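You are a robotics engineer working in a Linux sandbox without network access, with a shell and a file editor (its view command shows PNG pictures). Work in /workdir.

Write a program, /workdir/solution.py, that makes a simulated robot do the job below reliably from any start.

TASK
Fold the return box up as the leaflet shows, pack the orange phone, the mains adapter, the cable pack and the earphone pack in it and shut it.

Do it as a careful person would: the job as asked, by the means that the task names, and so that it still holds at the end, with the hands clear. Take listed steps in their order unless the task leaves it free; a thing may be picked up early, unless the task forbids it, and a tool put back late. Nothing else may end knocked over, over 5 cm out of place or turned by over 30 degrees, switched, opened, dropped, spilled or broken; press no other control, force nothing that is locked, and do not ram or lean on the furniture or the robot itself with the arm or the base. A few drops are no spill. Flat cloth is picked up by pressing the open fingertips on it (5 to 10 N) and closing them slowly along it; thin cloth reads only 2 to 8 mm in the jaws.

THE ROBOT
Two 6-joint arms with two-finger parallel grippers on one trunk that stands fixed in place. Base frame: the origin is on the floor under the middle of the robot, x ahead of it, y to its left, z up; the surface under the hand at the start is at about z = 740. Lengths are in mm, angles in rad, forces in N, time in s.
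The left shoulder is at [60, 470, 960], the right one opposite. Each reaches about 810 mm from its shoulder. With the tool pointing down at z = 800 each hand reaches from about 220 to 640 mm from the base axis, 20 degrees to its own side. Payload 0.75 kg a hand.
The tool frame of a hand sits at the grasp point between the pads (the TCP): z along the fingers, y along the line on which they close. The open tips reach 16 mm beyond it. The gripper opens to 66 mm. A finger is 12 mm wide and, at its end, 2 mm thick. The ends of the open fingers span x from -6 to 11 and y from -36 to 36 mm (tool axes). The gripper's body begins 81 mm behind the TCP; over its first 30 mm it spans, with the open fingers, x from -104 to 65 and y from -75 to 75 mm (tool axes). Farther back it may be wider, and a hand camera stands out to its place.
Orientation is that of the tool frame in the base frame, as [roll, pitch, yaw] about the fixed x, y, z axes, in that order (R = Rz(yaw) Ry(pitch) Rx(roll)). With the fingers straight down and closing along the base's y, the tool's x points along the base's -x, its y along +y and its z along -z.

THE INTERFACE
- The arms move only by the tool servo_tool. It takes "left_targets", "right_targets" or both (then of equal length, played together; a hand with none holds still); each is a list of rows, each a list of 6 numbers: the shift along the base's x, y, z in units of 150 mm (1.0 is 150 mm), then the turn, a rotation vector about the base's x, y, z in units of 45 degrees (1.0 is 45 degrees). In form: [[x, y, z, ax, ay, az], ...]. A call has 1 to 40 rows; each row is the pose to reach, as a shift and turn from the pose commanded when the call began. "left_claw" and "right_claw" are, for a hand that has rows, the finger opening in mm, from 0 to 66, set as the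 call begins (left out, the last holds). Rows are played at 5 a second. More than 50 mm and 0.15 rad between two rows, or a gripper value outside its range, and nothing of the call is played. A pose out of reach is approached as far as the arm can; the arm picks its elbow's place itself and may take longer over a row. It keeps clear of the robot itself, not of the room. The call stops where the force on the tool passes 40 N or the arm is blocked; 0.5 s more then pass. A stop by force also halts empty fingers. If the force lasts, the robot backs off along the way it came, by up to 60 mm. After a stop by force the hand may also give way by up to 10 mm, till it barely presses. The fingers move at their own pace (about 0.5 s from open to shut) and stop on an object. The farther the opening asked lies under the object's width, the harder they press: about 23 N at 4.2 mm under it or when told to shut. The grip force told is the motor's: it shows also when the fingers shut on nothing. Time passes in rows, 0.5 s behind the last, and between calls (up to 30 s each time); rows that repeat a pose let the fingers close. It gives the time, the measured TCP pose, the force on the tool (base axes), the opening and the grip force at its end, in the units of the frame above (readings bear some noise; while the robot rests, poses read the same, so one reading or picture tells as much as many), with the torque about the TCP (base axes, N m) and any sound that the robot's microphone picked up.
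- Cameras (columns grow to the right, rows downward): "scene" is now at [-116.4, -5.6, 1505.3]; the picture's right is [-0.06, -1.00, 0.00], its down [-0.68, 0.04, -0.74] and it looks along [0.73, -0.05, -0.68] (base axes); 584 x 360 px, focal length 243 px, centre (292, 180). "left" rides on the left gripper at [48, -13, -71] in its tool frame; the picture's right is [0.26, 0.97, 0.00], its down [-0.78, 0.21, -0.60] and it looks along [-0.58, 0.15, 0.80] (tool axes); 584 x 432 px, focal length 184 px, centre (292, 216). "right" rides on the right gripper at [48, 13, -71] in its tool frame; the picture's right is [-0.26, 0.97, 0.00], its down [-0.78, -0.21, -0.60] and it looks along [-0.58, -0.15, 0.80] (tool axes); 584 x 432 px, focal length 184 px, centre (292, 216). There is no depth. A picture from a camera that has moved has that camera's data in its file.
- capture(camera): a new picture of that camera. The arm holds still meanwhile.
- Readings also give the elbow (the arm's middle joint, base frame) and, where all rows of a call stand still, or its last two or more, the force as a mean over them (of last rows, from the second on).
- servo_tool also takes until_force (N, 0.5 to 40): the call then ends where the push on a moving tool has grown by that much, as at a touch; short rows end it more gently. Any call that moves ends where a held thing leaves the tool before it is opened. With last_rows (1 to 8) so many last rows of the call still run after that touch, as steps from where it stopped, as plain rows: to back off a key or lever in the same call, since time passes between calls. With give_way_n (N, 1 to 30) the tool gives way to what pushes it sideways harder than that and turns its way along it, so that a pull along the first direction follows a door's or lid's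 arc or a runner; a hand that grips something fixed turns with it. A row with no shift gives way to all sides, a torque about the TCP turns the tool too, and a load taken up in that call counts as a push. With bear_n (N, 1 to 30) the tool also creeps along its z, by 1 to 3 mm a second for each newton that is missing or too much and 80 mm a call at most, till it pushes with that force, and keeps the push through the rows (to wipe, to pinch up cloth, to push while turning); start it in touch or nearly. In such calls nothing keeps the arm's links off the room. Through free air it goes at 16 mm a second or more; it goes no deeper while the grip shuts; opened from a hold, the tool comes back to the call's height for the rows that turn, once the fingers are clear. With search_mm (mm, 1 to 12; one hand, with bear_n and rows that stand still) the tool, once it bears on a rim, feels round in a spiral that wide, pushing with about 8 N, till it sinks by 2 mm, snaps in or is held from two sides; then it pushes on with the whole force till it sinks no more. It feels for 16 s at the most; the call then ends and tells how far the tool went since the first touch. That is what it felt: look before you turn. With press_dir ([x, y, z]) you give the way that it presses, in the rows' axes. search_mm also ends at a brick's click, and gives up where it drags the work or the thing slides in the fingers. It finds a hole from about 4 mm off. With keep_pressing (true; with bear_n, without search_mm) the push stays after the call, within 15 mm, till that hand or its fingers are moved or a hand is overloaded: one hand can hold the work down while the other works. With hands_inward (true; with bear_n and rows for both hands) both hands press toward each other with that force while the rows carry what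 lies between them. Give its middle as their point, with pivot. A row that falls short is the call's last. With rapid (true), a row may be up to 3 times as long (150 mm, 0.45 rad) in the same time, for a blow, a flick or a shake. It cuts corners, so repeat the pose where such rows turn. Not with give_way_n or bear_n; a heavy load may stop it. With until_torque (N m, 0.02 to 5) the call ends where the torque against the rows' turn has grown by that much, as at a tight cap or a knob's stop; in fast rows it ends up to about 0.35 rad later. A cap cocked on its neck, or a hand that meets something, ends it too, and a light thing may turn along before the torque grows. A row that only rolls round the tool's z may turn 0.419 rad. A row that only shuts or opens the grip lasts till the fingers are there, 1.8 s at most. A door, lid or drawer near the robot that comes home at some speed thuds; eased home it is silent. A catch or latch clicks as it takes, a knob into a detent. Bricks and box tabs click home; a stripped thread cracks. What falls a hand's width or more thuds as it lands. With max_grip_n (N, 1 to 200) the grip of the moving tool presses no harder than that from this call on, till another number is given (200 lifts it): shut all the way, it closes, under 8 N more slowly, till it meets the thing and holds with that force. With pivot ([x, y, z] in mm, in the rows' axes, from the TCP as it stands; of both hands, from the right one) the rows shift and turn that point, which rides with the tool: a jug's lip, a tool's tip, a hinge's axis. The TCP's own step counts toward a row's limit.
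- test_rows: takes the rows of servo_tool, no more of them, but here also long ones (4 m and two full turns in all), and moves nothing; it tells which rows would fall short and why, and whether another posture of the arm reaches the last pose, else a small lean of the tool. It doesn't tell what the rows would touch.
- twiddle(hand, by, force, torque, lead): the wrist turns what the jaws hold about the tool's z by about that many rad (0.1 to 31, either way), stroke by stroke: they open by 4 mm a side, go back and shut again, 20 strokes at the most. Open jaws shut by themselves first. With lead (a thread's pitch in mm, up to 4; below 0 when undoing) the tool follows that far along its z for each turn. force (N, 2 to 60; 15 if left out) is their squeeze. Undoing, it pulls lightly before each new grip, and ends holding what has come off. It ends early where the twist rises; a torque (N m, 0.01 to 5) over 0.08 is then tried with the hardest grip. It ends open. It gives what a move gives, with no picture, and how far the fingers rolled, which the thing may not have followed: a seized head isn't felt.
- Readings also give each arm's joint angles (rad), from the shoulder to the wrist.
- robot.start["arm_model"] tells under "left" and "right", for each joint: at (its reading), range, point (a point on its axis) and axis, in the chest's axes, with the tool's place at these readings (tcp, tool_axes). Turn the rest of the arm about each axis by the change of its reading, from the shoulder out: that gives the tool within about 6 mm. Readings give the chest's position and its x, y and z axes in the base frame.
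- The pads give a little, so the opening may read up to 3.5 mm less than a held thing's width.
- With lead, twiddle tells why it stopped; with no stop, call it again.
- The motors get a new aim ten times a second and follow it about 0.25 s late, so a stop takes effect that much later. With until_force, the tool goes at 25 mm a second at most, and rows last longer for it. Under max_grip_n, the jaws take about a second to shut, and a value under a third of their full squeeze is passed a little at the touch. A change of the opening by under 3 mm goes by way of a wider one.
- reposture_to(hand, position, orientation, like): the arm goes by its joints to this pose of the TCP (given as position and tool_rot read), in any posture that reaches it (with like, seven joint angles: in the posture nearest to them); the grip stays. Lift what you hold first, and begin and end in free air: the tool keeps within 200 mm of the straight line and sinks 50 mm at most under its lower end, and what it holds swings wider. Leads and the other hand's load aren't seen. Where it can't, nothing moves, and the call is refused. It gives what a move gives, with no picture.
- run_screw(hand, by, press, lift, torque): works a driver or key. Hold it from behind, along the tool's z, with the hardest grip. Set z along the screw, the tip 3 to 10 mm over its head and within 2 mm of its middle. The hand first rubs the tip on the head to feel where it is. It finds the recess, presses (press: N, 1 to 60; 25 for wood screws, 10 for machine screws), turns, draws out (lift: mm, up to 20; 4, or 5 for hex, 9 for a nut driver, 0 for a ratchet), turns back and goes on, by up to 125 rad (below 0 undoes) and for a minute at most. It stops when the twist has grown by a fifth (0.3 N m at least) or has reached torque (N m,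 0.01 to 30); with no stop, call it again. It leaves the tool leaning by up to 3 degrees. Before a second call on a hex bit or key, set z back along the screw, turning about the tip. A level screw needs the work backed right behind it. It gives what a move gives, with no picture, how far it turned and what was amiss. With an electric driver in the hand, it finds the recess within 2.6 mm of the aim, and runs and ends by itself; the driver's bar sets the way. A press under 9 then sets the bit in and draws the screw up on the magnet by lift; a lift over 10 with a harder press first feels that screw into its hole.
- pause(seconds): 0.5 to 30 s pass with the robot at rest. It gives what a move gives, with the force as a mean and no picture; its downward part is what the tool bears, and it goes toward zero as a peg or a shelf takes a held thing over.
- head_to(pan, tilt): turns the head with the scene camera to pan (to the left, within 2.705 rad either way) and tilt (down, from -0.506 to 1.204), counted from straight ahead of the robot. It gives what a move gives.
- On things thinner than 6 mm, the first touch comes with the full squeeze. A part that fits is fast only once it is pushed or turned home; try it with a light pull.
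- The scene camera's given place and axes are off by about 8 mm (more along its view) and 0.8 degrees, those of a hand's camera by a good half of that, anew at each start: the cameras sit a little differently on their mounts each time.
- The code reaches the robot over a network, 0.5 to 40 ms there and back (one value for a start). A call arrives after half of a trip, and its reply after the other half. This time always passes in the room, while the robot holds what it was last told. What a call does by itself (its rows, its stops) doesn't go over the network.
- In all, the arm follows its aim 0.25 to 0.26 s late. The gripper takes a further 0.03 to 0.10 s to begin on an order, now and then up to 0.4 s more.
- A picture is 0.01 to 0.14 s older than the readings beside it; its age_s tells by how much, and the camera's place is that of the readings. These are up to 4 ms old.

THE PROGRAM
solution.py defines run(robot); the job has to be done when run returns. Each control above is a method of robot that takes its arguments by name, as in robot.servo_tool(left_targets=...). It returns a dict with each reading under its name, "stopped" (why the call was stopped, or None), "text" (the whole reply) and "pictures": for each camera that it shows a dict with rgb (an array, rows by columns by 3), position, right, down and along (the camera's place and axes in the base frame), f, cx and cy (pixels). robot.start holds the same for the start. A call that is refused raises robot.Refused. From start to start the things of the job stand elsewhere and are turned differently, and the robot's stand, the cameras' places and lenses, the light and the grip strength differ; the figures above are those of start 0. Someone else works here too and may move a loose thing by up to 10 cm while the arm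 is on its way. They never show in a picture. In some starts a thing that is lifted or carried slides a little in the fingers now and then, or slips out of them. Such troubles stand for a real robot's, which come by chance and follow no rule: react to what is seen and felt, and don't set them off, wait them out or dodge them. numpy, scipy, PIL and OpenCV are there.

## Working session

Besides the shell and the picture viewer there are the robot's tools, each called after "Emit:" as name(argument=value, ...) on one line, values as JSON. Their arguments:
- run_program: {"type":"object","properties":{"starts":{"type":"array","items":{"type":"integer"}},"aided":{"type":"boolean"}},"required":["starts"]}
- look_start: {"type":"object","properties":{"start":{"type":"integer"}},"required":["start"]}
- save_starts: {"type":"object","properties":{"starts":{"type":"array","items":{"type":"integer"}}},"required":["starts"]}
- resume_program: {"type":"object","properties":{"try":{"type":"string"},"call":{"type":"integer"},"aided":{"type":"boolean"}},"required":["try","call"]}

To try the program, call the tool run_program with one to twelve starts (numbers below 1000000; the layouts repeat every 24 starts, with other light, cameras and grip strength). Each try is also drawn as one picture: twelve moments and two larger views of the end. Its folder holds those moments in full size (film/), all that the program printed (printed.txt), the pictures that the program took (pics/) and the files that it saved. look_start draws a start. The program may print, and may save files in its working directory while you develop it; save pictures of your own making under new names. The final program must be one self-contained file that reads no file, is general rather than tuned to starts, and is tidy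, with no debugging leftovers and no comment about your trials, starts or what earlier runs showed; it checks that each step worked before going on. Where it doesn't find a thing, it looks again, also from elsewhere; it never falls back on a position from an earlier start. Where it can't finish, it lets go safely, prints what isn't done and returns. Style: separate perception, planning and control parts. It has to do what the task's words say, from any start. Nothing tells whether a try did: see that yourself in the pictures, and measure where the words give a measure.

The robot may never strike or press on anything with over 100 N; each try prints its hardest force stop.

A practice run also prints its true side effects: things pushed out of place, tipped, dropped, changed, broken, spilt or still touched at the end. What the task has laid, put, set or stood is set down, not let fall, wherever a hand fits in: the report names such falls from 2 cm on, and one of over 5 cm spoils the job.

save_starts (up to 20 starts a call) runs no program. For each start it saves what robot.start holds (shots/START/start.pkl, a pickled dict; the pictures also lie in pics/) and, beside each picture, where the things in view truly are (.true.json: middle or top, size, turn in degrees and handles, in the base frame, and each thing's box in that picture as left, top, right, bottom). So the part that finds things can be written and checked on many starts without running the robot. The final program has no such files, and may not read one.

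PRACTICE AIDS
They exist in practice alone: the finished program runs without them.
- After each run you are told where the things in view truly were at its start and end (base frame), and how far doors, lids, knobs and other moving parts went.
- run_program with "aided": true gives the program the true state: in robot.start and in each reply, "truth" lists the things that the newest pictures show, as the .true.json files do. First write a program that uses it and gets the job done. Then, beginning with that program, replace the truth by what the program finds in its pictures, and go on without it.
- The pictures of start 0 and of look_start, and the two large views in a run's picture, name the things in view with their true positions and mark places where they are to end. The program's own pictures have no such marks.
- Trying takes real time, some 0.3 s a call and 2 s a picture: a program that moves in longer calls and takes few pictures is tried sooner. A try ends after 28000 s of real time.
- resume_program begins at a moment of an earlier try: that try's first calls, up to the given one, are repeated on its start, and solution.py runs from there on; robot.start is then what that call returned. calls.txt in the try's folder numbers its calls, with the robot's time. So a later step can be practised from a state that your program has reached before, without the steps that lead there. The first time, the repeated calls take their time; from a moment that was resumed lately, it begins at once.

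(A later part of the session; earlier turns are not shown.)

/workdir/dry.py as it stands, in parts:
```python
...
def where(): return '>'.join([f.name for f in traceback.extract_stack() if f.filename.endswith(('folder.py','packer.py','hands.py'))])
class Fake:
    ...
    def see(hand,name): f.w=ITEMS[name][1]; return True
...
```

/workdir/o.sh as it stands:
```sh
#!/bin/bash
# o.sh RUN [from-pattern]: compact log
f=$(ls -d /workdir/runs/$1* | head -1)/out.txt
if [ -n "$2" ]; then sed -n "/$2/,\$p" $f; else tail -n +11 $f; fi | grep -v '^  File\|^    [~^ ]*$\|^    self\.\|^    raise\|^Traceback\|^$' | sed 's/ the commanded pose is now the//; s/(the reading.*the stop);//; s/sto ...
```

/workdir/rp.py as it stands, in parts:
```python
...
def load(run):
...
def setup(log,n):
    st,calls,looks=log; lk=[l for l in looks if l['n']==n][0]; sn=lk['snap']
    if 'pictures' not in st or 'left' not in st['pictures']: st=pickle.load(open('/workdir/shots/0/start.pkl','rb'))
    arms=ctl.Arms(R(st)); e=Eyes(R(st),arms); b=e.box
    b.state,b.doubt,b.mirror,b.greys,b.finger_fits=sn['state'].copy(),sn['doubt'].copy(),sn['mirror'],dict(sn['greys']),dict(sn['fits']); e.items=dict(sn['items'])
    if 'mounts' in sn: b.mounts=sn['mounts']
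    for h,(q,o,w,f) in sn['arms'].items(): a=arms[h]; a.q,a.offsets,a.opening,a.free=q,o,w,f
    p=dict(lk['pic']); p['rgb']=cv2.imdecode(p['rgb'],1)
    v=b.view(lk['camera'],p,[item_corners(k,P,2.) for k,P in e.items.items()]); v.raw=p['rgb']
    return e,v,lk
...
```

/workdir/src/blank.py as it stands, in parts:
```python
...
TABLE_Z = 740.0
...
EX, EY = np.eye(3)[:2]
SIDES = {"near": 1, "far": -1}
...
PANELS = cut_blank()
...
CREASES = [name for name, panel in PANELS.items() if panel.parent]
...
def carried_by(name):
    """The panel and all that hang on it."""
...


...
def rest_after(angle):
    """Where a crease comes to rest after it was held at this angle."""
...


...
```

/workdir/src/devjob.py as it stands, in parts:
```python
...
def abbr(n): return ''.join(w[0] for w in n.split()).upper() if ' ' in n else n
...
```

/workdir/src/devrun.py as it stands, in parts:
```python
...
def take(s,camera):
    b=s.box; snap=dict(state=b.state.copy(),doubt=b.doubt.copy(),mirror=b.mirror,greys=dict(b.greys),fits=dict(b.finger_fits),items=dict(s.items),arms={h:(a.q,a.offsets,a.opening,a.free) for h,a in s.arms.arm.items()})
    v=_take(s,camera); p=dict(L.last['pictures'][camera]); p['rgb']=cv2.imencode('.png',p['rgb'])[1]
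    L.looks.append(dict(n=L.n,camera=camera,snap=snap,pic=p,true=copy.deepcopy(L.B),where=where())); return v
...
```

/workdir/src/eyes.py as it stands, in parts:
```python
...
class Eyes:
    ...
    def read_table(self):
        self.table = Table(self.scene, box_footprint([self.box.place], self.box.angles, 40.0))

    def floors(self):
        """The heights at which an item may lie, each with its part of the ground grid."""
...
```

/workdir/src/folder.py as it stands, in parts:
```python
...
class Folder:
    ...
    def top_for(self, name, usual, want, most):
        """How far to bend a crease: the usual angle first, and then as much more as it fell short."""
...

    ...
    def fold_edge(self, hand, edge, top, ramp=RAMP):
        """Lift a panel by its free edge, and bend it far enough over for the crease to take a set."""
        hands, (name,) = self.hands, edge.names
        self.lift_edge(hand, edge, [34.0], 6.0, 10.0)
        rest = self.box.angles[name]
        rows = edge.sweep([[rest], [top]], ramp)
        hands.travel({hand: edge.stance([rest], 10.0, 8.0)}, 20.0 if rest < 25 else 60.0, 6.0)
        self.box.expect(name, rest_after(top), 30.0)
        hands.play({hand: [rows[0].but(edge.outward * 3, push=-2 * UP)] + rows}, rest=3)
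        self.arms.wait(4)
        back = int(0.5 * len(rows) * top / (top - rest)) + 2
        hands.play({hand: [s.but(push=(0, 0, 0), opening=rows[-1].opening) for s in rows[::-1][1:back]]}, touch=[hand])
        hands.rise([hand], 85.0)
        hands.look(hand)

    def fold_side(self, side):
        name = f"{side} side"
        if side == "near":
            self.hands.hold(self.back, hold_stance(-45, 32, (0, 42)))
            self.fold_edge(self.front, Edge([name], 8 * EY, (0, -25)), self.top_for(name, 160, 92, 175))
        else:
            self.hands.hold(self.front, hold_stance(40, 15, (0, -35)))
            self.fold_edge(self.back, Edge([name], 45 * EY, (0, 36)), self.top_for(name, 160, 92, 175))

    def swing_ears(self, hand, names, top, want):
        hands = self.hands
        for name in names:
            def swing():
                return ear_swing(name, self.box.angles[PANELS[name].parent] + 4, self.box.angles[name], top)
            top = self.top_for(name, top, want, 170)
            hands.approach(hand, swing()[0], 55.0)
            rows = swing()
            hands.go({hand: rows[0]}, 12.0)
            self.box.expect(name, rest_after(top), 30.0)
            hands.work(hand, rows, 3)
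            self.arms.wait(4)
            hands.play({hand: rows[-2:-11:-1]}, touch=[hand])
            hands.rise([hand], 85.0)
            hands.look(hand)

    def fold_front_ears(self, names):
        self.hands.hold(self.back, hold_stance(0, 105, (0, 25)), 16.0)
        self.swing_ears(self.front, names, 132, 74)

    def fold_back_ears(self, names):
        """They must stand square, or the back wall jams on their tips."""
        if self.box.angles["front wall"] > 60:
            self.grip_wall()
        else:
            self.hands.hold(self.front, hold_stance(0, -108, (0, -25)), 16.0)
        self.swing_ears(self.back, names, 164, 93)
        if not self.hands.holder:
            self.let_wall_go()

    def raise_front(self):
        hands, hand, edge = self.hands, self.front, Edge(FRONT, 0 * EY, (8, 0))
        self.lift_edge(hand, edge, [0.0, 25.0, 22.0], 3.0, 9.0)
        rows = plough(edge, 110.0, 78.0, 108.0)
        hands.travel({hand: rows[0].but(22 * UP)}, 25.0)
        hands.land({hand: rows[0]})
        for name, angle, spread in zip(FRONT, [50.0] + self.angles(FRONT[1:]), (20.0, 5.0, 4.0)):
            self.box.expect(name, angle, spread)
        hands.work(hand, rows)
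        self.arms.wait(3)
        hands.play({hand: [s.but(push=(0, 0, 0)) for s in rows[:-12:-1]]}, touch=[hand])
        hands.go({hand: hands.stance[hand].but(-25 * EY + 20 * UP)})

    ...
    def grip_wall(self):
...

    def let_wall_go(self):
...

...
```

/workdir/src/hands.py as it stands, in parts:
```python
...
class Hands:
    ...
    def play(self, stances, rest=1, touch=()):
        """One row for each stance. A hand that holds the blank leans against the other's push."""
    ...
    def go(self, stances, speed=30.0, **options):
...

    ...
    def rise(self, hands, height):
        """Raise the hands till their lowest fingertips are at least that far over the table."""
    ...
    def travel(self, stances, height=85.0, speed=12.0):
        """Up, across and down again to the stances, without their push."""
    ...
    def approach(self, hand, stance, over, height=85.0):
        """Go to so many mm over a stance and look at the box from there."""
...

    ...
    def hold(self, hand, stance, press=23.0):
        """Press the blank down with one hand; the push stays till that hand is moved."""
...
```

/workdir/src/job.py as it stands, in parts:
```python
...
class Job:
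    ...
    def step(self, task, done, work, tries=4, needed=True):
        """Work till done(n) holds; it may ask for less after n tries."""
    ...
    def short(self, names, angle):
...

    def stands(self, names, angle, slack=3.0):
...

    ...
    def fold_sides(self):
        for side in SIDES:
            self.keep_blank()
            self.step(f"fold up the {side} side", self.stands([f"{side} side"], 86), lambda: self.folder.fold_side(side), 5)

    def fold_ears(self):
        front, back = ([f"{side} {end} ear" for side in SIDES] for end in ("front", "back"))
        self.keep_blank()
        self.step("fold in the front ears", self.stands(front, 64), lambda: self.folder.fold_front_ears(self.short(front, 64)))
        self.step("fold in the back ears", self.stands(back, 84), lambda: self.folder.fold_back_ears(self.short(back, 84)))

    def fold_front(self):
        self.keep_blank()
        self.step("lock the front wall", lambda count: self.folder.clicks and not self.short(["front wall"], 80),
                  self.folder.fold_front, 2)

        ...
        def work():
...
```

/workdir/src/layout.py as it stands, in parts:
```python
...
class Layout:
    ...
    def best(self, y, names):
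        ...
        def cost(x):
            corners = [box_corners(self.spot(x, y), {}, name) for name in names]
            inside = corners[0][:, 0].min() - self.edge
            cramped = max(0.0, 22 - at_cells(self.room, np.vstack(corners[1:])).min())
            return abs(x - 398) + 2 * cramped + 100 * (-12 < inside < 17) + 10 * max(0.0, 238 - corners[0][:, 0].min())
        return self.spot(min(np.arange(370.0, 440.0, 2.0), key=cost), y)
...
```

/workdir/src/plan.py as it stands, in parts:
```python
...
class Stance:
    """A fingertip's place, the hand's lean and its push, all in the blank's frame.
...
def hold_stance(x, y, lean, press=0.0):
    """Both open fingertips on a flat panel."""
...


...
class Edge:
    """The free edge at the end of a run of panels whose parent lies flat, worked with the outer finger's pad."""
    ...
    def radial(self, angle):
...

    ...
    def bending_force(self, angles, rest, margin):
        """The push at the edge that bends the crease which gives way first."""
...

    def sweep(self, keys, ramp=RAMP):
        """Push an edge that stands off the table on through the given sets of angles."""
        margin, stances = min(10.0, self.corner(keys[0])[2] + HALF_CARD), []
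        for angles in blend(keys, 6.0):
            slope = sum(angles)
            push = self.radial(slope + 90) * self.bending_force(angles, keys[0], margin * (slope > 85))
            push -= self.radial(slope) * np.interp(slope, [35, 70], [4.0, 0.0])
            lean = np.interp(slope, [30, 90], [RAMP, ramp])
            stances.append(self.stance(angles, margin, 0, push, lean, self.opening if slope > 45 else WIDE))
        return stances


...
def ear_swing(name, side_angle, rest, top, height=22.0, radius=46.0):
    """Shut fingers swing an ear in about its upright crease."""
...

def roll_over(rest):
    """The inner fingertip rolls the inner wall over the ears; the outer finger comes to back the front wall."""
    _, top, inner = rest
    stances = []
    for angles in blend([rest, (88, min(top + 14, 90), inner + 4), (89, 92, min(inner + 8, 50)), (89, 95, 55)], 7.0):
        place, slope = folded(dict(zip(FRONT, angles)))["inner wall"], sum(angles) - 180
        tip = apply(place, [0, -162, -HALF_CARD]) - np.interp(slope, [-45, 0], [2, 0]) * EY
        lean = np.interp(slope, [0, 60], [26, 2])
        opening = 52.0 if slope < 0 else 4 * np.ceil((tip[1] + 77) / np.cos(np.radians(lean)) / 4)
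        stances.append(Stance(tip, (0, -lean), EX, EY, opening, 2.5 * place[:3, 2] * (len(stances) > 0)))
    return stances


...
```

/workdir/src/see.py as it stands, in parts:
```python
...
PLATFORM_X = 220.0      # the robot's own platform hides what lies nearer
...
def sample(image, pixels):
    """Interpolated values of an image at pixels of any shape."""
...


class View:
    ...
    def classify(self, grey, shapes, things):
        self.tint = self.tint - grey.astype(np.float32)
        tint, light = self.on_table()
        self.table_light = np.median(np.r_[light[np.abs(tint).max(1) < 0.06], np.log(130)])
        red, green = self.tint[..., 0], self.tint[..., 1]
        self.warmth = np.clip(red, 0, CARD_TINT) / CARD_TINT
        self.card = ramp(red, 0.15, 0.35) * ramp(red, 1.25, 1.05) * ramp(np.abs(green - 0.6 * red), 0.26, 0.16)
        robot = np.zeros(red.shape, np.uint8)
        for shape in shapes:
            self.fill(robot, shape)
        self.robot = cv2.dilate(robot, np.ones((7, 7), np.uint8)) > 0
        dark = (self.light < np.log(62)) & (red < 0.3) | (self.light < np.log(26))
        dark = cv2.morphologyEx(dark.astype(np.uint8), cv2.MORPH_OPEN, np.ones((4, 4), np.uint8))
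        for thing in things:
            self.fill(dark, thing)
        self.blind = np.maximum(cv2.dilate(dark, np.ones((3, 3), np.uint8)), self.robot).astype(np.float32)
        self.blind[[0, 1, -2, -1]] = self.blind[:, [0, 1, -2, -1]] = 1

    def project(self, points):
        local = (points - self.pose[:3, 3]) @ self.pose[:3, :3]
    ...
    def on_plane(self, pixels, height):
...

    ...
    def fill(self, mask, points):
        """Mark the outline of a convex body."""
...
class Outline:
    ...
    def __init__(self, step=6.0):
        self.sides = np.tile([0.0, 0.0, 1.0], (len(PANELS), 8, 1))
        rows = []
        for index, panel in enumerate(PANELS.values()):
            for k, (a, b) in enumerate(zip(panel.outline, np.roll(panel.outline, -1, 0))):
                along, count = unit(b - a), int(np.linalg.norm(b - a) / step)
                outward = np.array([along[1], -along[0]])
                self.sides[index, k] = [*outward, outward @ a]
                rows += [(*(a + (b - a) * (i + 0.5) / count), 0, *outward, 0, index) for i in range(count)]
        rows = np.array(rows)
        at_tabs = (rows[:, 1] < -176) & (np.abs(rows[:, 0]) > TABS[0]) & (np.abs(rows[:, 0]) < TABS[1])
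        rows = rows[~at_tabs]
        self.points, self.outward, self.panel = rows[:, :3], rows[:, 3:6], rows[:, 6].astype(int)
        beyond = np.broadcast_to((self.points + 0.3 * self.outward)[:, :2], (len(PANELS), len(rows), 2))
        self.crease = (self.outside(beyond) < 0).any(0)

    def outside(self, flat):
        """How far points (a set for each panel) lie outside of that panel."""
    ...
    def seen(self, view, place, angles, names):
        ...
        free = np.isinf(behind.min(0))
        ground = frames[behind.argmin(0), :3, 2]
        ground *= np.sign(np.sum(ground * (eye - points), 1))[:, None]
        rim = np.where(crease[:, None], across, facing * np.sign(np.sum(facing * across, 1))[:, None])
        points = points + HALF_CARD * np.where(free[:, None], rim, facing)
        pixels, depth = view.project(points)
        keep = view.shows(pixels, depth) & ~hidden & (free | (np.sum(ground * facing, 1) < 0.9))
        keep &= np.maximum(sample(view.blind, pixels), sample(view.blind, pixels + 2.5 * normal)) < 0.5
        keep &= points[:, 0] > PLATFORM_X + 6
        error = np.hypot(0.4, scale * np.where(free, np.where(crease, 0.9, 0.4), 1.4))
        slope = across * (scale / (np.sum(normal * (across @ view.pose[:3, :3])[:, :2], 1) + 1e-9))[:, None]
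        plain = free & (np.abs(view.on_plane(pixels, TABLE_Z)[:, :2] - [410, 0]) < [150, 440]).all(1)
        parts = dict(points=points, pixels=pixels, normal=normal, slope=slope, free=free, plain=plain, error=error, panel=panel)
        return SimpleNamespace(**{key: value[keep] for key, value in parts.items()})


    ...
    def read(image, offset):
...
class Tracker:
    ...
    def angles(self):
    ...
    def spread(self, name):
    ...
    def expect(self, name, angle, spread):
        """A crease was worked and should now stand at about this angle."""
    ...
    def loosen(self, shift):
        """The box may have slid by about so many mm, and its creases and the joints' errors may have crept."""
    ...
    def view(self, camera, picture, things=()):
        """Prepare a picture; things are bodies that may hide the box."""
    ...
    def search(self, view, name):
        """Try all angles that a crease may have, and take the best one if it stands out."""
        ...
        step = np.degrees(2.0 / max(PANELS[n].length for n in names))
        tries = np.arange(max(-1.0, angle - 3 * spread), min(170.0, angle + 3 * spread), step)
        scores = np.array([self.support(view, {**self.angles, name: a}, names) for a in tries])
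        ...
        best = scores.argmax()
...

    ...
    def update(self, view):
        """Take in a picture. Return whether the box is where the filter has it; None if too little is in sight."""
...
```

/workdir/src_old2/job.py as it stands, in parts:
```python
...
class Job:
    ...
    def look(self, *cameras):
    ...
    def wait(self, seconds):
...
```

```bash
cd /workdir; for r in $(ls runs | sort | tail -3); do echo "## $r"; ./o.sh $r "== place_blank" | grep -v '^- \|swing_ears$' ; done
```

```text
## 073_start0
== place_blank call 60 clock 85 [418 2 178.4] 
  73l 97/0.94 e-7,-2,0.1 lift_edge
  90l 88/0.93 e-7,-1,0.2 NS6:7 lift_edge
  108l 68/0.91 e-8,-1,0.3 NS46:46 lift_edge
  116l 111/0.79 e-11,-2,1.0 NS86:90 NFE-17:0 NBE-17:-0 fold_edge
  121s 259/0.90 e-7,-3,0.1 NFE-17:0 NBE-17?:-0 
  137r 54/0.96 e-5,-2,-0.2 NFE-17:0 NBE-17:-0 lift_edge
  153r 52/0.92 e-4,-1,-0.1 NFE-17:0 NBE-17:-0 FS12:3~3 lift_edge
  169r 45/1.00 e-4,-2,-0.0 NFE-17:0 NBE-17:-0 FS45:46 lift_edge
  177r 62/0.95 e-4,-3,-0.1 NFE-17:0 NBE-17:-0 FS80:81 fold_edge
  182s 257/0.89 e-5,-2,-0.1 NS83?:83 NFE-17:0 NBE-17?:-0 
  198r 39/0.67 e-6,-1,-1.0 NFE-17:0 NBE-17:-0 lift_edge
  206r 64/0.72 e-4,-3,-0.1 NFE-17:0 NBE-17:-0 FS86:86 FFE-10:0 FBE-10:0 fold_edge
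  211s 257/0.88 e-4,-2,-0.2 NFE-17:0 NBE-17:-0 FFE-10?:0 FBE-10?:0 
== fold_sides call 211 clock 314 [421 -0 177.1] NS83? NFE-17 NBE-17 FS86? FFE-10? FBE-10?
  !! fold in the front ears: the box is not where it was
  248s 249/0.94 e-6,-2,-0.3 NFE79?:75 NBE-17:-0 FFE-10?:0 FBE-10?:0 
  !! fold in the front ears: the box is not where it was
  270s 249/0.94 e-6,-2,-0.2 NFE79?:74 NBE-17:-0 FFE-10?:0 FBE-10?:0 
  !! fold in the front ears: the box is not where it was
  294s 249/0.94 e-5,-1,-0.2 NFE79?:74 NBE-17:-0 FFE-10?:0 FBE-10?:0 
  !! fold in the front ears: the box is not where it was
  318s 249/0.94 e-6,-2,-0.2 NFE79:74 NBE-17?:-0 FFE-10?:0 FBE-10?:0 
    return _step(s,task,done,w,*a,**k)
job.Unfinished: could not fold in the front ears
END [433 5 175.9] WT1 IW1 NS80? NFE79 NBE-17? FS85? FFE-10? FBE-10? ora[  55. -369.    6.] mai[-182. -285.   10.] cab[ 72. 387.   8.] ear[-221.  340.    8.]
## 073_start14
== place_blank call 42 clock 64 [393 1 180.0] 
  57l 85/0.64 e3,-1,-0.3 lift_edge
  78l 66/0.56 FAIL e4,1,-0.4 NS50:10~20 lift_edge
  !! fold up the near side: the box is not where it was
  86s 142/0.98 e2,-0,-0.1 NS50?:10~20 
  100l 78/0.54 FAIL e1,-1,-0.5 NS50:10~20 lift_edge
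  !! fold up the near side: the box is not where it was
  108s 143/0.98 e2,-0,-0.3 NS50?:10~20 
  122l 66/0.61 e3,-1,-0.0 lift_edge
  130l 82/0.52 FAIL e1,2,-0.4 NS86:92~30 NFE-17:-0 NBE-17:0 fold_edge
  !! fold up the near side: the box is not where it was
  138s 156/0.90 e1,-0,-0.4 NS86?:92~30 NFE-17:-0 NBE-17:0 
  155r 55/0.96 e3,0,-0.3 NS85:92~30 NFE-17:-0 NBE-17:0 lift_edge
  170r 57/0.98 e3,0,-0.3 NS85:92~30 NFE-17:-0 NBE-17:0 FS15:14 lift_edge
  177r 61/0.95 e3,-1,-0.3 NS85:92~30 NFE-17:-0 NBE-17:0 FS81:82 fold_edge
  182s 153/0.91 e3,-0,-0.4 NS84?:92~30 NFE-17:-0 NBE-17:0 
  198r 37/0.70 e1,1,-1.2 NS84:92~30 NFE-17:-0 NBE-17:0 lift_edge
  206r 65/0.71 e2,1,-0.4 NS84:92~30 NFE-17:0 NBE-17:0 FS86:87 FFE-11:0 FBE-11:0 fold_edge
  211s 163/0.85 e4,-0,-0.4 NFE-17:0 NBE-17:0 FFE-11?:0 FBE-11?:0 
== fold_sides call 211 clock 319 [400 -4 179.8] NS84? NFE-17 NBE-17 FS86? FFE-11? FBE-11?
  !! fold in the front ears: row 3 (left hand): the force on the tool passed its limit at 40 N  measured one
  241s 219/0.93 e4,2,-0.4 FW-3?:-0 NFE20:22 NBE-17:0 FFE-11?:0 FBE-11?:0 
  !! fold in the front ears: the box is not where it was
  277s 225/0.92 e4,0,-0.5 NBE-17:0 FFE-11?:0 FBE-11?:0 
  !! fold in the front ears: the box is not where it was
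  300s 226/0.95 e4,-1,-0.4 NBE-17:0 FFE-11?:0 FBE-11?:0 
  !! fold in the front ears: the box is not where it was
  323s 227/0.94 e4,-0,-0.5 NFE77?:73 NBE-17:0 FFE-11?:0 FBE-11?:-0 
    return _step(s,task,done,w,*a,**k)
job.Unfinished: could not fold in the front ears
END [419 -8 177.2] FW-2? WT1 IW1 NS81? NFE77? NBE-17 FS86? FFE-11? FBE-11? ora[ -70. -340.    6.] mai[  67. -289.   10.] cab[-214.  243.    8.] ear[-98. 347.   8.]
## 073_start9
== place_blank call 93 clock 131 [379 1 359.1] 
  106r 57/0.95 e4,3,-0.3 lift_edge
  !108 OOR roached as far as the arm can: row 1 (row 1: the arm would meet the robot's body; short by 5.0 mm and 0.0 rad) lift_edge>prise
  127r 51/0.92 e-1,-3,-1.0 NS45:10~20 lift_edge
  131r 67/0.90 e4,-1,-0.2 lift_edge
  139r 104/0.87 e-2,0,-0.9 NS86:93 NFE-16:0 NBE-16:0 fold_edge
  144s 250/0.88 e5,3,0.1 NS86?:90 NFE-16?:0 NBE-16:0 
  161l 51/0.94 e6,0,-0.0 NS86:89 NFE-16:0 NBE-16:0 lift_edge
  176l 46/0.98 e6,-2,-0.2 NS86:89 NFE-16:0 NBE-16:0 FS14:12 lift_edge
  183l 62/0.89 e6,-2,0.1 NS86:90 NFE-16:0 NBE-16:0 FS81:82 fold_edge
  188s 247/0.88 e8,1,0.2 NFE-16?:0 NBE-16:0 
  204l 34/0.76 e6,1,0.7 NFE-16:0 NBE-16:0 lift_edge
  212l 46/0.39 FAIL e6,1,0.4 NFE-16:0 NBE-16:0 FS86:102~30 FFE-11:0 FBE-11:0 fold_edge
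  !! fold up the far side: the box is not where it was
  220s 244/0.86 e8,2,0.3 NFE-16?:0 NBE-16:0 FFE-11?:0 FBE-11?:0 
== fold_sides call 220 clock 326 [388 6 1.8] NS86? NFE-16? NBE-16 FS86? FFE-11? FBE-11?
  !! fold in the front ears: the box is not where it was
  257s 235/0.92 e6,2,0.2 NBE-16:0 FFE-11?:0 FBE-11?:0 
  !! fold in the front ears: the box is not where it was
  280s 230/0.92 e6,2,0.2 NBE-16:0 FFE-11?:0 FBE-11?:0 
  310s 233/0.88 e8,2,0.3 NBE-16:0 FFE4?:75~30 FBE-11?:0 
  !! fold in the back ears: the box is not where it was
  349s 231/0.98 e6,2,0.1 NFE80?:74 FBE-11?:-0 
  !! fold in the back ears: the box is not where it was
  373s 233/0.97 e6,2,0.0 NFE80?:75 FBE-11?:-0 
  !! fold in the back ears: the box is not where it was
  393s 233/0.97 e7,3,-0.1 NFE80?:74 FBE-11?:-0 
  !! fold in the back ears: the box is not where it was
  415s 234/0.97 e6,3,-0.1 NFE80?:74 FBE-11?:-0 
    return _step(s,task,done,w,*a,**k)
job.Unfinished: could not fold in the back ears
END [401 13 3.1] IW1 NS77? NFE80? NBE91 FS86? FFE4? FBE-11? ora[-107.  379.    6.] mai[ 75. 359.  10.] cab[-228. -402.    8.] ear[ 101. -384.    8.]
```

```bash
cd /workdir && python tr.py 072_start0 180 190 left NS NFE; python tr.py 072_start0 225 236 right NS NBE;  python tr.py 073_start0 109 116 left NS NFE; ./o.sh 073_start0 "== fold_sides" | head -8; python rp.py 073_start14 57 78 86 130
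```

```text
180 swing_ears 127,-112,17 w0 F -2,2,3 77/-0 b422,-8
181 swing_ears 116,-117,20 w0 F 8,-7,4 78/6 b422,-8
182 swing_ears 93,-116,22 w0 F 9,-6,3 93/18 b422,-8
183 swing_ears 73,-105,26 w0 F 10,-8,2 93/48 b422,-8
184 swing_ears 61,-86,28 w0 F 9,-9,1 91/76 b422,-8
185 swing_ears 58,-63,29 w0 F 9,-10,3 76/107 b422,-8
186 swing_ears 63,-46,27 w0 F 8,-11,2 76/128 b422,-8
187 swing_ears 63,-45,28 w0 F 1,-1,3 76/129 b422,-8
188 swing_ears 69,-104,27 w0 F -9,9,-5 74/74 b422,-8
189 swing_ears 69,-105,84 w0 F 2,-2,-7 74/74 b422,-8
225 swing_ears 130,112,16 w0 F 5,5,5 74/-0 b423,-9
226 swing_ears 116,116,19 w0 F 3,1,-4 75/7 b423,-9
227 swing_ears 92,115,23 w0 F 7,5,4 87/23 b423,-9
228 swing_ears 73,103,24 w0 F 8,6,4 88/49 b423,-9
229 swing_ears 60,83,28 w0 F 7,6,5 81/83 b423,-9
230 swing_ears 57,62,29 w0 F 6,7,4 76/107 b423,-9
231 swing_ears 66,42,27 w0 F 4,8,4 74/132 b423,-9
232 swing_ears 83,27,24 w0 F -3,-2,3 70/156 b423,-9
233 swing_ears 84,28,23 w0 F -2,-0,2 70/157 b423,-9
234 swing_ears 59,83,29 w0 F -6,-8,-7 70/91 b423,-9
235 swing_ears 58,84,84 w0 F -0,-1,-6 70/91 b423,-9
109 fold_edge 160,12,58 94,13,66 w66 F 1,-1,-6 46/0 b418,-1
110 fold_edge 139,13,63 74,12,71 w66 F 6,-10,2 46/0 b418,-1
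111 fold_edge 141,13,27 75,13,35 w66 F -2,3,4 46/0 b418,-1
112 fold_edge 66,16,24 0,17,32 w66 F 14,-16,15 146/-26 b418,-2
113 fold_edge 64,16,22 -1,17,31 w66 F 10,-11,11 149/-39 b418,-2
114 fold_edge 112,12,40 46,11,48 w66 F -9,11,-4 86/-17 b418,-2
115 fold_edge 111,14,85 45,14,93 w66 F 1,-2,-7 86/-17 b418,-2
== fold_sides call 211 clock 314 [421 -0 177.1] NS83? NFE-17 NBE-17 FS86? FFE-10? FBE-10?
- fold in the front ears @211
  226l 64/0.80 e-6,-2,0.2 NFE-17:0 NBE-17:-0 FFE-10?:0 FBE-10:0 swing_ears
  237l 70/0.94 e-6,-3,0.2 NS81:82 NFE79:80 NBE-17:-0 FFE-10?:0 FBE-10:0 swing_ears
  240l 72/0.58 FAIL e-6,-3,0.3 NBE-17:-0 FFE-10:0 FBE-10:0 swing_ears
  !! fold in the front ears: the box is not where it was
  248s 249/0.94 e-6,-2,-0.3 NFE79?:75 NBE-17:-0 FFE-10?:0 FBE-10?:0 
- fold in the front ears @248
57 True 85 0.64 None [394 1 180.2] 
    {}
78 False 65 0.57 ('near side', np.float64(51.48468352343419), np.float64(6.744994452398691), np.float64(1.590748936426008)) [393 -1 180.3] NS50
    {'NS': (10, 20)}
86 True 142 0.98 ('near side', np.float64(32.045911848088195), np.float64(9.146283293266606), np.float64(8.012247805180609)) [392 -1 180.3] NS50?
    {'NS': (10, 20)}
130 False 79 0.54 ('near side', np.float64(66.5279465286418), np.float64(8.782083574743439), np.float64(8.407363852742591)) [397 -2 181.2] NS86 NFE-17 NBE-17
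    {'NS': (92, 30)}
```

View /workdir/v/a.png

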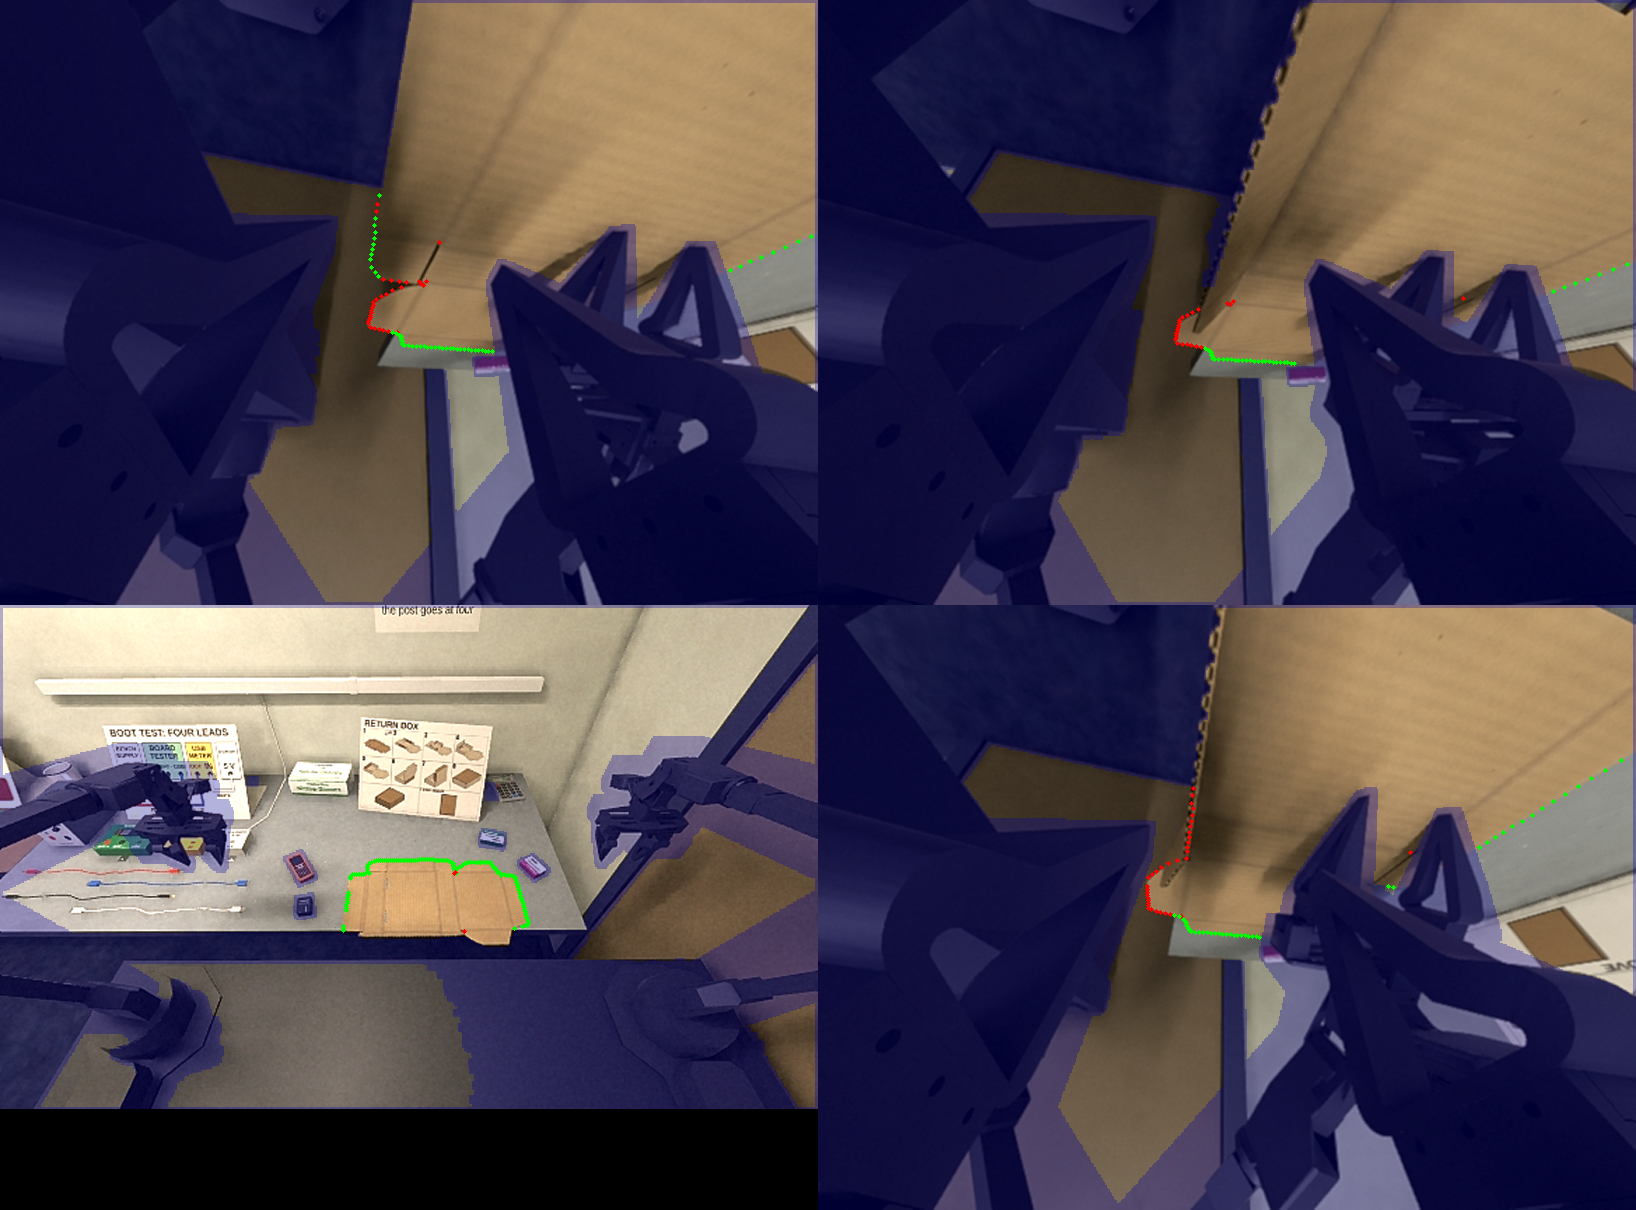

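```bash
cd /workdir && python - <<'EOF'
p='src/see.py'; s=open(p).read()
old=s[s.index("        dark = (self.light < np.log(62))"):s.index("        self.blind[[0, 1, -2, -1]]")]
s=s.replace(old,'''        dark = (self.light < np.log(62)) & (red < 0.3) | (self.light < np.log(26))
        self.dark = cv2.morphologyEx(dark.astype(np.float32), cv2.MORPH_OPEN, np.ones((4, 4), np.uint8))
        self.card, self.warmth = self.card * (1 - self.dark), self.warmth * (1 - self.dark)
        hiding = self.dark.astype(np.uint8) & cv2.dilate(robot, np.ones((25, 25), np.uint8))
        for thing in things:
            self.fill(hiding, thing)
        self.blind = np.maximum(cv2.dilate(hiding, np.ones((3, 3), np.uint8)), self.robot).astype(np.float32)
''')
s=s.replace('''        keep &= points[:, 0] > PLATFORM_X + 6
''','''        keep &= (points[:, 0] > PLATFORM_X + 6) & (sample(view.dark, pixels - 4 * normal) < 0.5)
''')
s=s.replace('''        plain = free & (np.abs(view.on_plane(pixels, TABLE_Z)[:, :2] - [410, 0]) < [150, 440]).all(1)
''','''        x, y, _ = view.on_plane(pixels, TABLE_Z).T
        plain = free & (x > self.table_edge + 12) & (x < 560) & (np.abs(y) < 440)
''')
s=s.replace('''        self.sides = np.tile(''','''        self.table_edge = 295.0
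        self.sides = np.tile(''')
s=s.replace("np.arange(max(-1.0, angle - 3 * spread)","np.arange(max(-35.0 if \"ear\" in name.split() else -1.0, angle - 3 * spread)")
open(p,'w').write(s)
p='src/eyes.py'; s=open(p).read()
s=s.replace('''self.box.angles, 40.0))
''','''self.box.angles, 40.0))
        self.box.outline.table_edge = self.table.edge
''')
open(p,'w').write(s)
p='src/devrun.py'; s=open(p).read()
s=s.replace("snap=dict(state=","snap=dict(mounts=b.mounts,edge=b.outline.table_edge,state=")
open(p,'w').write(s)
p='rp.py'; s=open(p).read()
s=s.replace("    if 'mounts' in sn: b.mounts=sn['mounts']","    if 'mounts' in sn: b.mounts=sn['mounts']; b.outline.table_edge=sn['edge']")
open(p,'w').write(s)
EOF
cat > ra.py <<'EOF'
"""replay all looks of a run with present code; optional widening: ra.py RUN [from]"""
from rp import *
for run in sys.argv[1].split(','):
  log=load(run); out=[]
  for lk in log[2]:
    if lk['n']<int(sys.argv[2]) or 'shift' not in lk: continue
    e,v,_=setup(log,lk['n']); b=e.box; T=lk['true'].angles; wide=[n for n in CREASES if b.spread(n)>b.KNOWN]
    for n in CREASES:
        if 'ear' in n.split() and T[n]<-5 and n not in wide: b.expect(n,-12,8.); wide.append(n)
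    b.loosen(lk['shift']); r=b.update(v)
    bad=[f"{abbr(n)}{T[n]:.0f}:{b.angles[n]:.0f}"+('~' if b.spread(n)>6 else '') for n in CREASES if (n in wide and ('ear' not in n.split() or b.spread(n)<6 or T[n]>5)) or (abs(T[n]-b.angles[n])>5 and b.spread(n)<6)]
    out.append(f"{lk['n']}{lk['camera'][0]} {b.fit.count}/{b.fit.share:.2f}{'' if r else ' FAIL' if r is False else ' none'} "+' '.join(bad))
  print(run,' | '.join(out))
EOF
python ra.py 073_start14,073_start9 55
```

```text
073_start14 57l 95/1.00  | 78l 78/0.99 NS50:54 | 86s 173/0.98 NS50:10~ | 100l 85/1.00 NS50:53 | 108s 264/0.98 NS50:59 | 122l 87/0.98 NS50:53 | 130l 103/0.98 NS86:90 | 138s 196/0.98 NS86:92~ | 155r 55/0.96 NS85:92~ | 170r 57/0.96 NS85:92~ FS15:14 | 177r 63/0.97 NS85:92~ FS81:82 | 182s 198/0.90 NS84:92~ | 198r 107/0.89 NS84:92~ | 206r 83/0.95 NS84:92~ FS86:86 FFE-11:-12 FBE-11:-11 | 211s 205/0.99 NS84:92~ FFE-11:-11 FBE-11:-11 | 228l 71/0.96 NFE-17:-16 FFE-11:-10 | 241s 235/0.98 NFE20:22 FFE-11:-13 FBE-11:-10 | 256l 67/0.91 FFE-11:-14 | 266l 81/0.95 NFE77:80 FFE-11:-13 | 269l 54/1.00 FFE-11:-11 | 277s 235/0.99 FFE-11:-13 FBE-11:-10 | 292l 62/0.92 FFE-11:-11 | 300s 238/0.98 FFE-11:-12 FBE-11:-9 | 315l 71/0.97 NBE-17:-13 FFE-11:-11 | 323s 244/0.99 NBE-17:-16 FFE-11:-13 FBE-11:-10
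073_start9 63s 229/0.99  | 66r 126/0.93  | 77s 211/0.99  | 80r 115/0.94  | 93s 227/0.99  | 106r 91/0.99  | 127r 83/0.99 NS45:49 | 131r 86/1.00 NS45:50 | 139r 104/0.99 NS86:90 NBE-16:-12 | 144s 246/0.99 NFE-16:-16 NBE-16:-17 | 161l 55/0.95  | 176l 56/0.96 FS14:12 | 183l 63/0.89 FS81:82 | 188s 242/0.98 NFE-16:-15 NBE-16:-15 | 204l 107/0.93  | 212l 71/1.00 NFE-16:-17 FS86:86 | 220s 257/0.99 NFE-16:-15 NBE-16:-15 FS86:90 FFE-11:-11 FBE-11:-12 | 235r 86/0.95 NFE-16:-14 FFE-11:-11 | 246r 94/0.97 NFE80:84 FFE-11:-11 | 249r 78/1.00 NBE-16:-16 FFE-11:-11 | 257s 251/1.00 NBE-16:-15 FFE-11:-11 FBE-11:-11 | 272r 76/1.00 NBE-16:-17 FFE-11:-11 | 280s 249/1.00 NBE-16:-15 FFE-11:-11 FBE-11:-10 | 294r 77/1.00 NBE-16:-17 FFE-11:-11 | 305r 93/0.78 NBE-16:-16 | 310s 238/0.95 NBE-16:-14 FBE-11:-10 | 326l 51/0.98 FBE-11:-8 | 338l 69/0.99 NBE91:95 FBE-11:-8 | 341l 66/1.00 FBE-11:-10 | 349s 247/0.99 NFE80:74 FFE4:6 FBE-11:-10 | 365l 70/0.99 FBE-11:-10 | 373s 249/0.98 NFE80:74 FBE-11:-11 | 385l 69/1.00 FBE-11:-10 | 393s 249/0.98 NFE80:74 FBE-11:-11 | 407l 70/1.00 FBE-11:-10 | 415s 248/0.98 NFE80:75 FBE-11:-10
```

```bash
cd /workdir && python - <<'EOF'
p='src/see.py'; s=open(p).read()
s=s.replace("error = np.hypot(0.4, scale * np.where(free, np.where(crease, 0.9, 0.4), 1.4))","error = np.hypot(np.where(free, 0.4, 0.8), scale * np.where(free, np.where(crease, 0.9, 0.4), 1.4))")
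open(p,'w').write(s)
p='src/plan.py'; s=open(p).read()
s=s.replace("push = self.radial(slope + 90) * self.bending_force(angles, keys[0], margin * (slope > 85))","push = self.radial(slope + 90) * (self.bending_force(angles, keys[0], margin * (slope > 85)) + np.interp(slope, [125, 150], [0, 3]))")
s=s.replace('''def roll_over(rest):''','''def side_push(side):
    """Shut fingers push a side wall upright from outside."""
    sign = SIDES[side]
    return [Stance((sign * x, -35, 38), (0, -25), EY) for x in (128, 120, 112, 106, 102, 100)]


def roll_over(rest):''')
open(p,'w').write(s)
p='src/folder.py'; s=open(p).read()
a=s.index("    def fold_side("); b=s.index("    def raise_front")
s=s[:a]+'''    def fold_side(self, side):
        name = f"{side} side"
        if side == "near":
            self.hands.hold(self.back, hold_stance(-45, 32, (0, 42)))
            self.fold_edge(self.front, Edge([name], 8 * EY, (0, -25)), self.top_for(name, 158, 88, 175))
        else:
            self.hands.hold(self.front, hold_stance(40, 15, (0, -35)))
            self.fold_edge(self.back, Edge([name], 45 * EY, (0, 36)), self.top_for(name, 165, 88, 180))

    def swing_ear(self, hand, name, top):
        def swing():
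            return ear_swing(name, self.box.angles[PANELS[name].parent] + 2, self.box.angles[name], top)

        hands = self.hands
        hands.approach(hand, swing()[0], 55.0)
        rows = swing()
        hands.go({hand: rows[0]}, 12.0)
        self.box.expect(name, rest_after(top - 5), 20.0)
        self.box.expect(PANELS[name].parent, self.box.angles[PANELS[name].parent] - 3, 4.0)
        hands.work(hand, rows, 3)
        self.arms.wait(4)
        hands.play({hand: rows[-2:-11:-1]}, touch=[hand])
        hands.rise([hand], 85.0)
        hands.look(hand)

    def fold_front_ears(self, names):
        self.hands.hold(self.back, hold_stance(0, 105, (0, 25)), 16.0)
        for name in names:
            self.swing_ear(self.front, name, self.top_for(name, 146, 85, 165))
        for side in SIDES:
            self.square_side(side)

    def square_side(self, side):
        """Working the ears has pulled the side outward; leaning out, it would hold them too high."""
        hands, hand, rows = self.hands, self.front, side_push(side)
        hands.travel({hand: rows[0]})
        hands.work(hand, rows[1:] + rows[-1:] * 4, 9)
        hands.play({hand: rows[::-1]})
        self.box.expect(f"{side} side", 85.0, 4.0)
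        hands.rise([hand], 85.0)
        hands.look(hand)

    def fold_back_ears(self, names):
        """They must stand square, or the back wall jams on their tips."""
        if self.box.angles["front wall"] > 60:
            self.grip_wall()
        else:
            self.hands.hold(self.front, hold_stance(0, -108, (0, -25)), 16.0)
        for name in names:
            self.swing_ear(self.back, name, self.top_for(name, 164, 93, 172))
        if not self.hands.holder:
            self.let_wall_go()

'''+s[b:]
s=s.replace('''        self.box.expect(name, rest_after(top), 30.0)
        hands.play({hand: [rows[0]''','''        self.box.expect(name, rest_after(top - 10), 20.0)
        for ear in carried_by(name)[1:]:
            self.box.expect(ear, -14.0, 8.0)
        hands.play({hand: [rows[0]''')
open(p,'w').write(s)
p='src/job.py'; s=open(p).read()
s=s.replace('self.stands([f"{side} side"], 86)','self.stands([f"{side} side"], 83)')
a=s.index('        self.step("fold in the front ears"'); b=s.index("    def fold_front(")
s=s[:a]+'''        self.step("fold in the back ears", self.stands(back, 84), lambda: self.folder.fold_back_ears(self.short(back, 84)))
        self.step("fold in the front ears", self.stands(front, 72), lambda: self.folder.fold_front_ears(self.short(front, 72)))

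'''+s[b:]
open(p,'w').write(s)
p='src/layout.py'; s=open(p).read()
s=s.replace("238 - corners","242 - corners")
open(p,'w').write(s)
EOF
python dry.py 0 | grep 'front\|side\|ear\|calls'; python ra.py 073_start9 300
```

```text
  aside cable pack [ 383. -351.] -> [ 490. -388.] lean 8.0
0 611 calls edge 247 home 414.0 lid 400.0 q5 [np.float64(2.43), np.float64(2.6)]
     gap fold_side>fold_edge>play 13.99
     reach left fold_front_ears>square_side>travel 7.93
     gap fold_front>lock_front>guide>play 20.4
     gap fold_front>lock_front>work>play 21.31
073_start9 305r 92/0.78 NBE-16:-15 | 310s 240/0.95 NBE-16:-14 FBE-11:-10 | 326l 51/0.98 FBE-11:-8 | 338l 72/0.99 NBE91:95 FBE-11:-9 | 341l 66/1.00 FBE-11:-10 | 349s 247/0.98 NFE80:75 FFE4:6 FBE-11:-11 | 365l 70/0.99 FBE-11:-10 | 373s 248/0.98 FBE-11:-11 | 385l 68/1.00 FBE-11:-10 | 393s 247/0.98 NFE80:74 FBE-11:-11 | 407l 68/1.00 FBE-11:-10 | 415s 249/0.98 NFE80:74 FBE-11:-10
```

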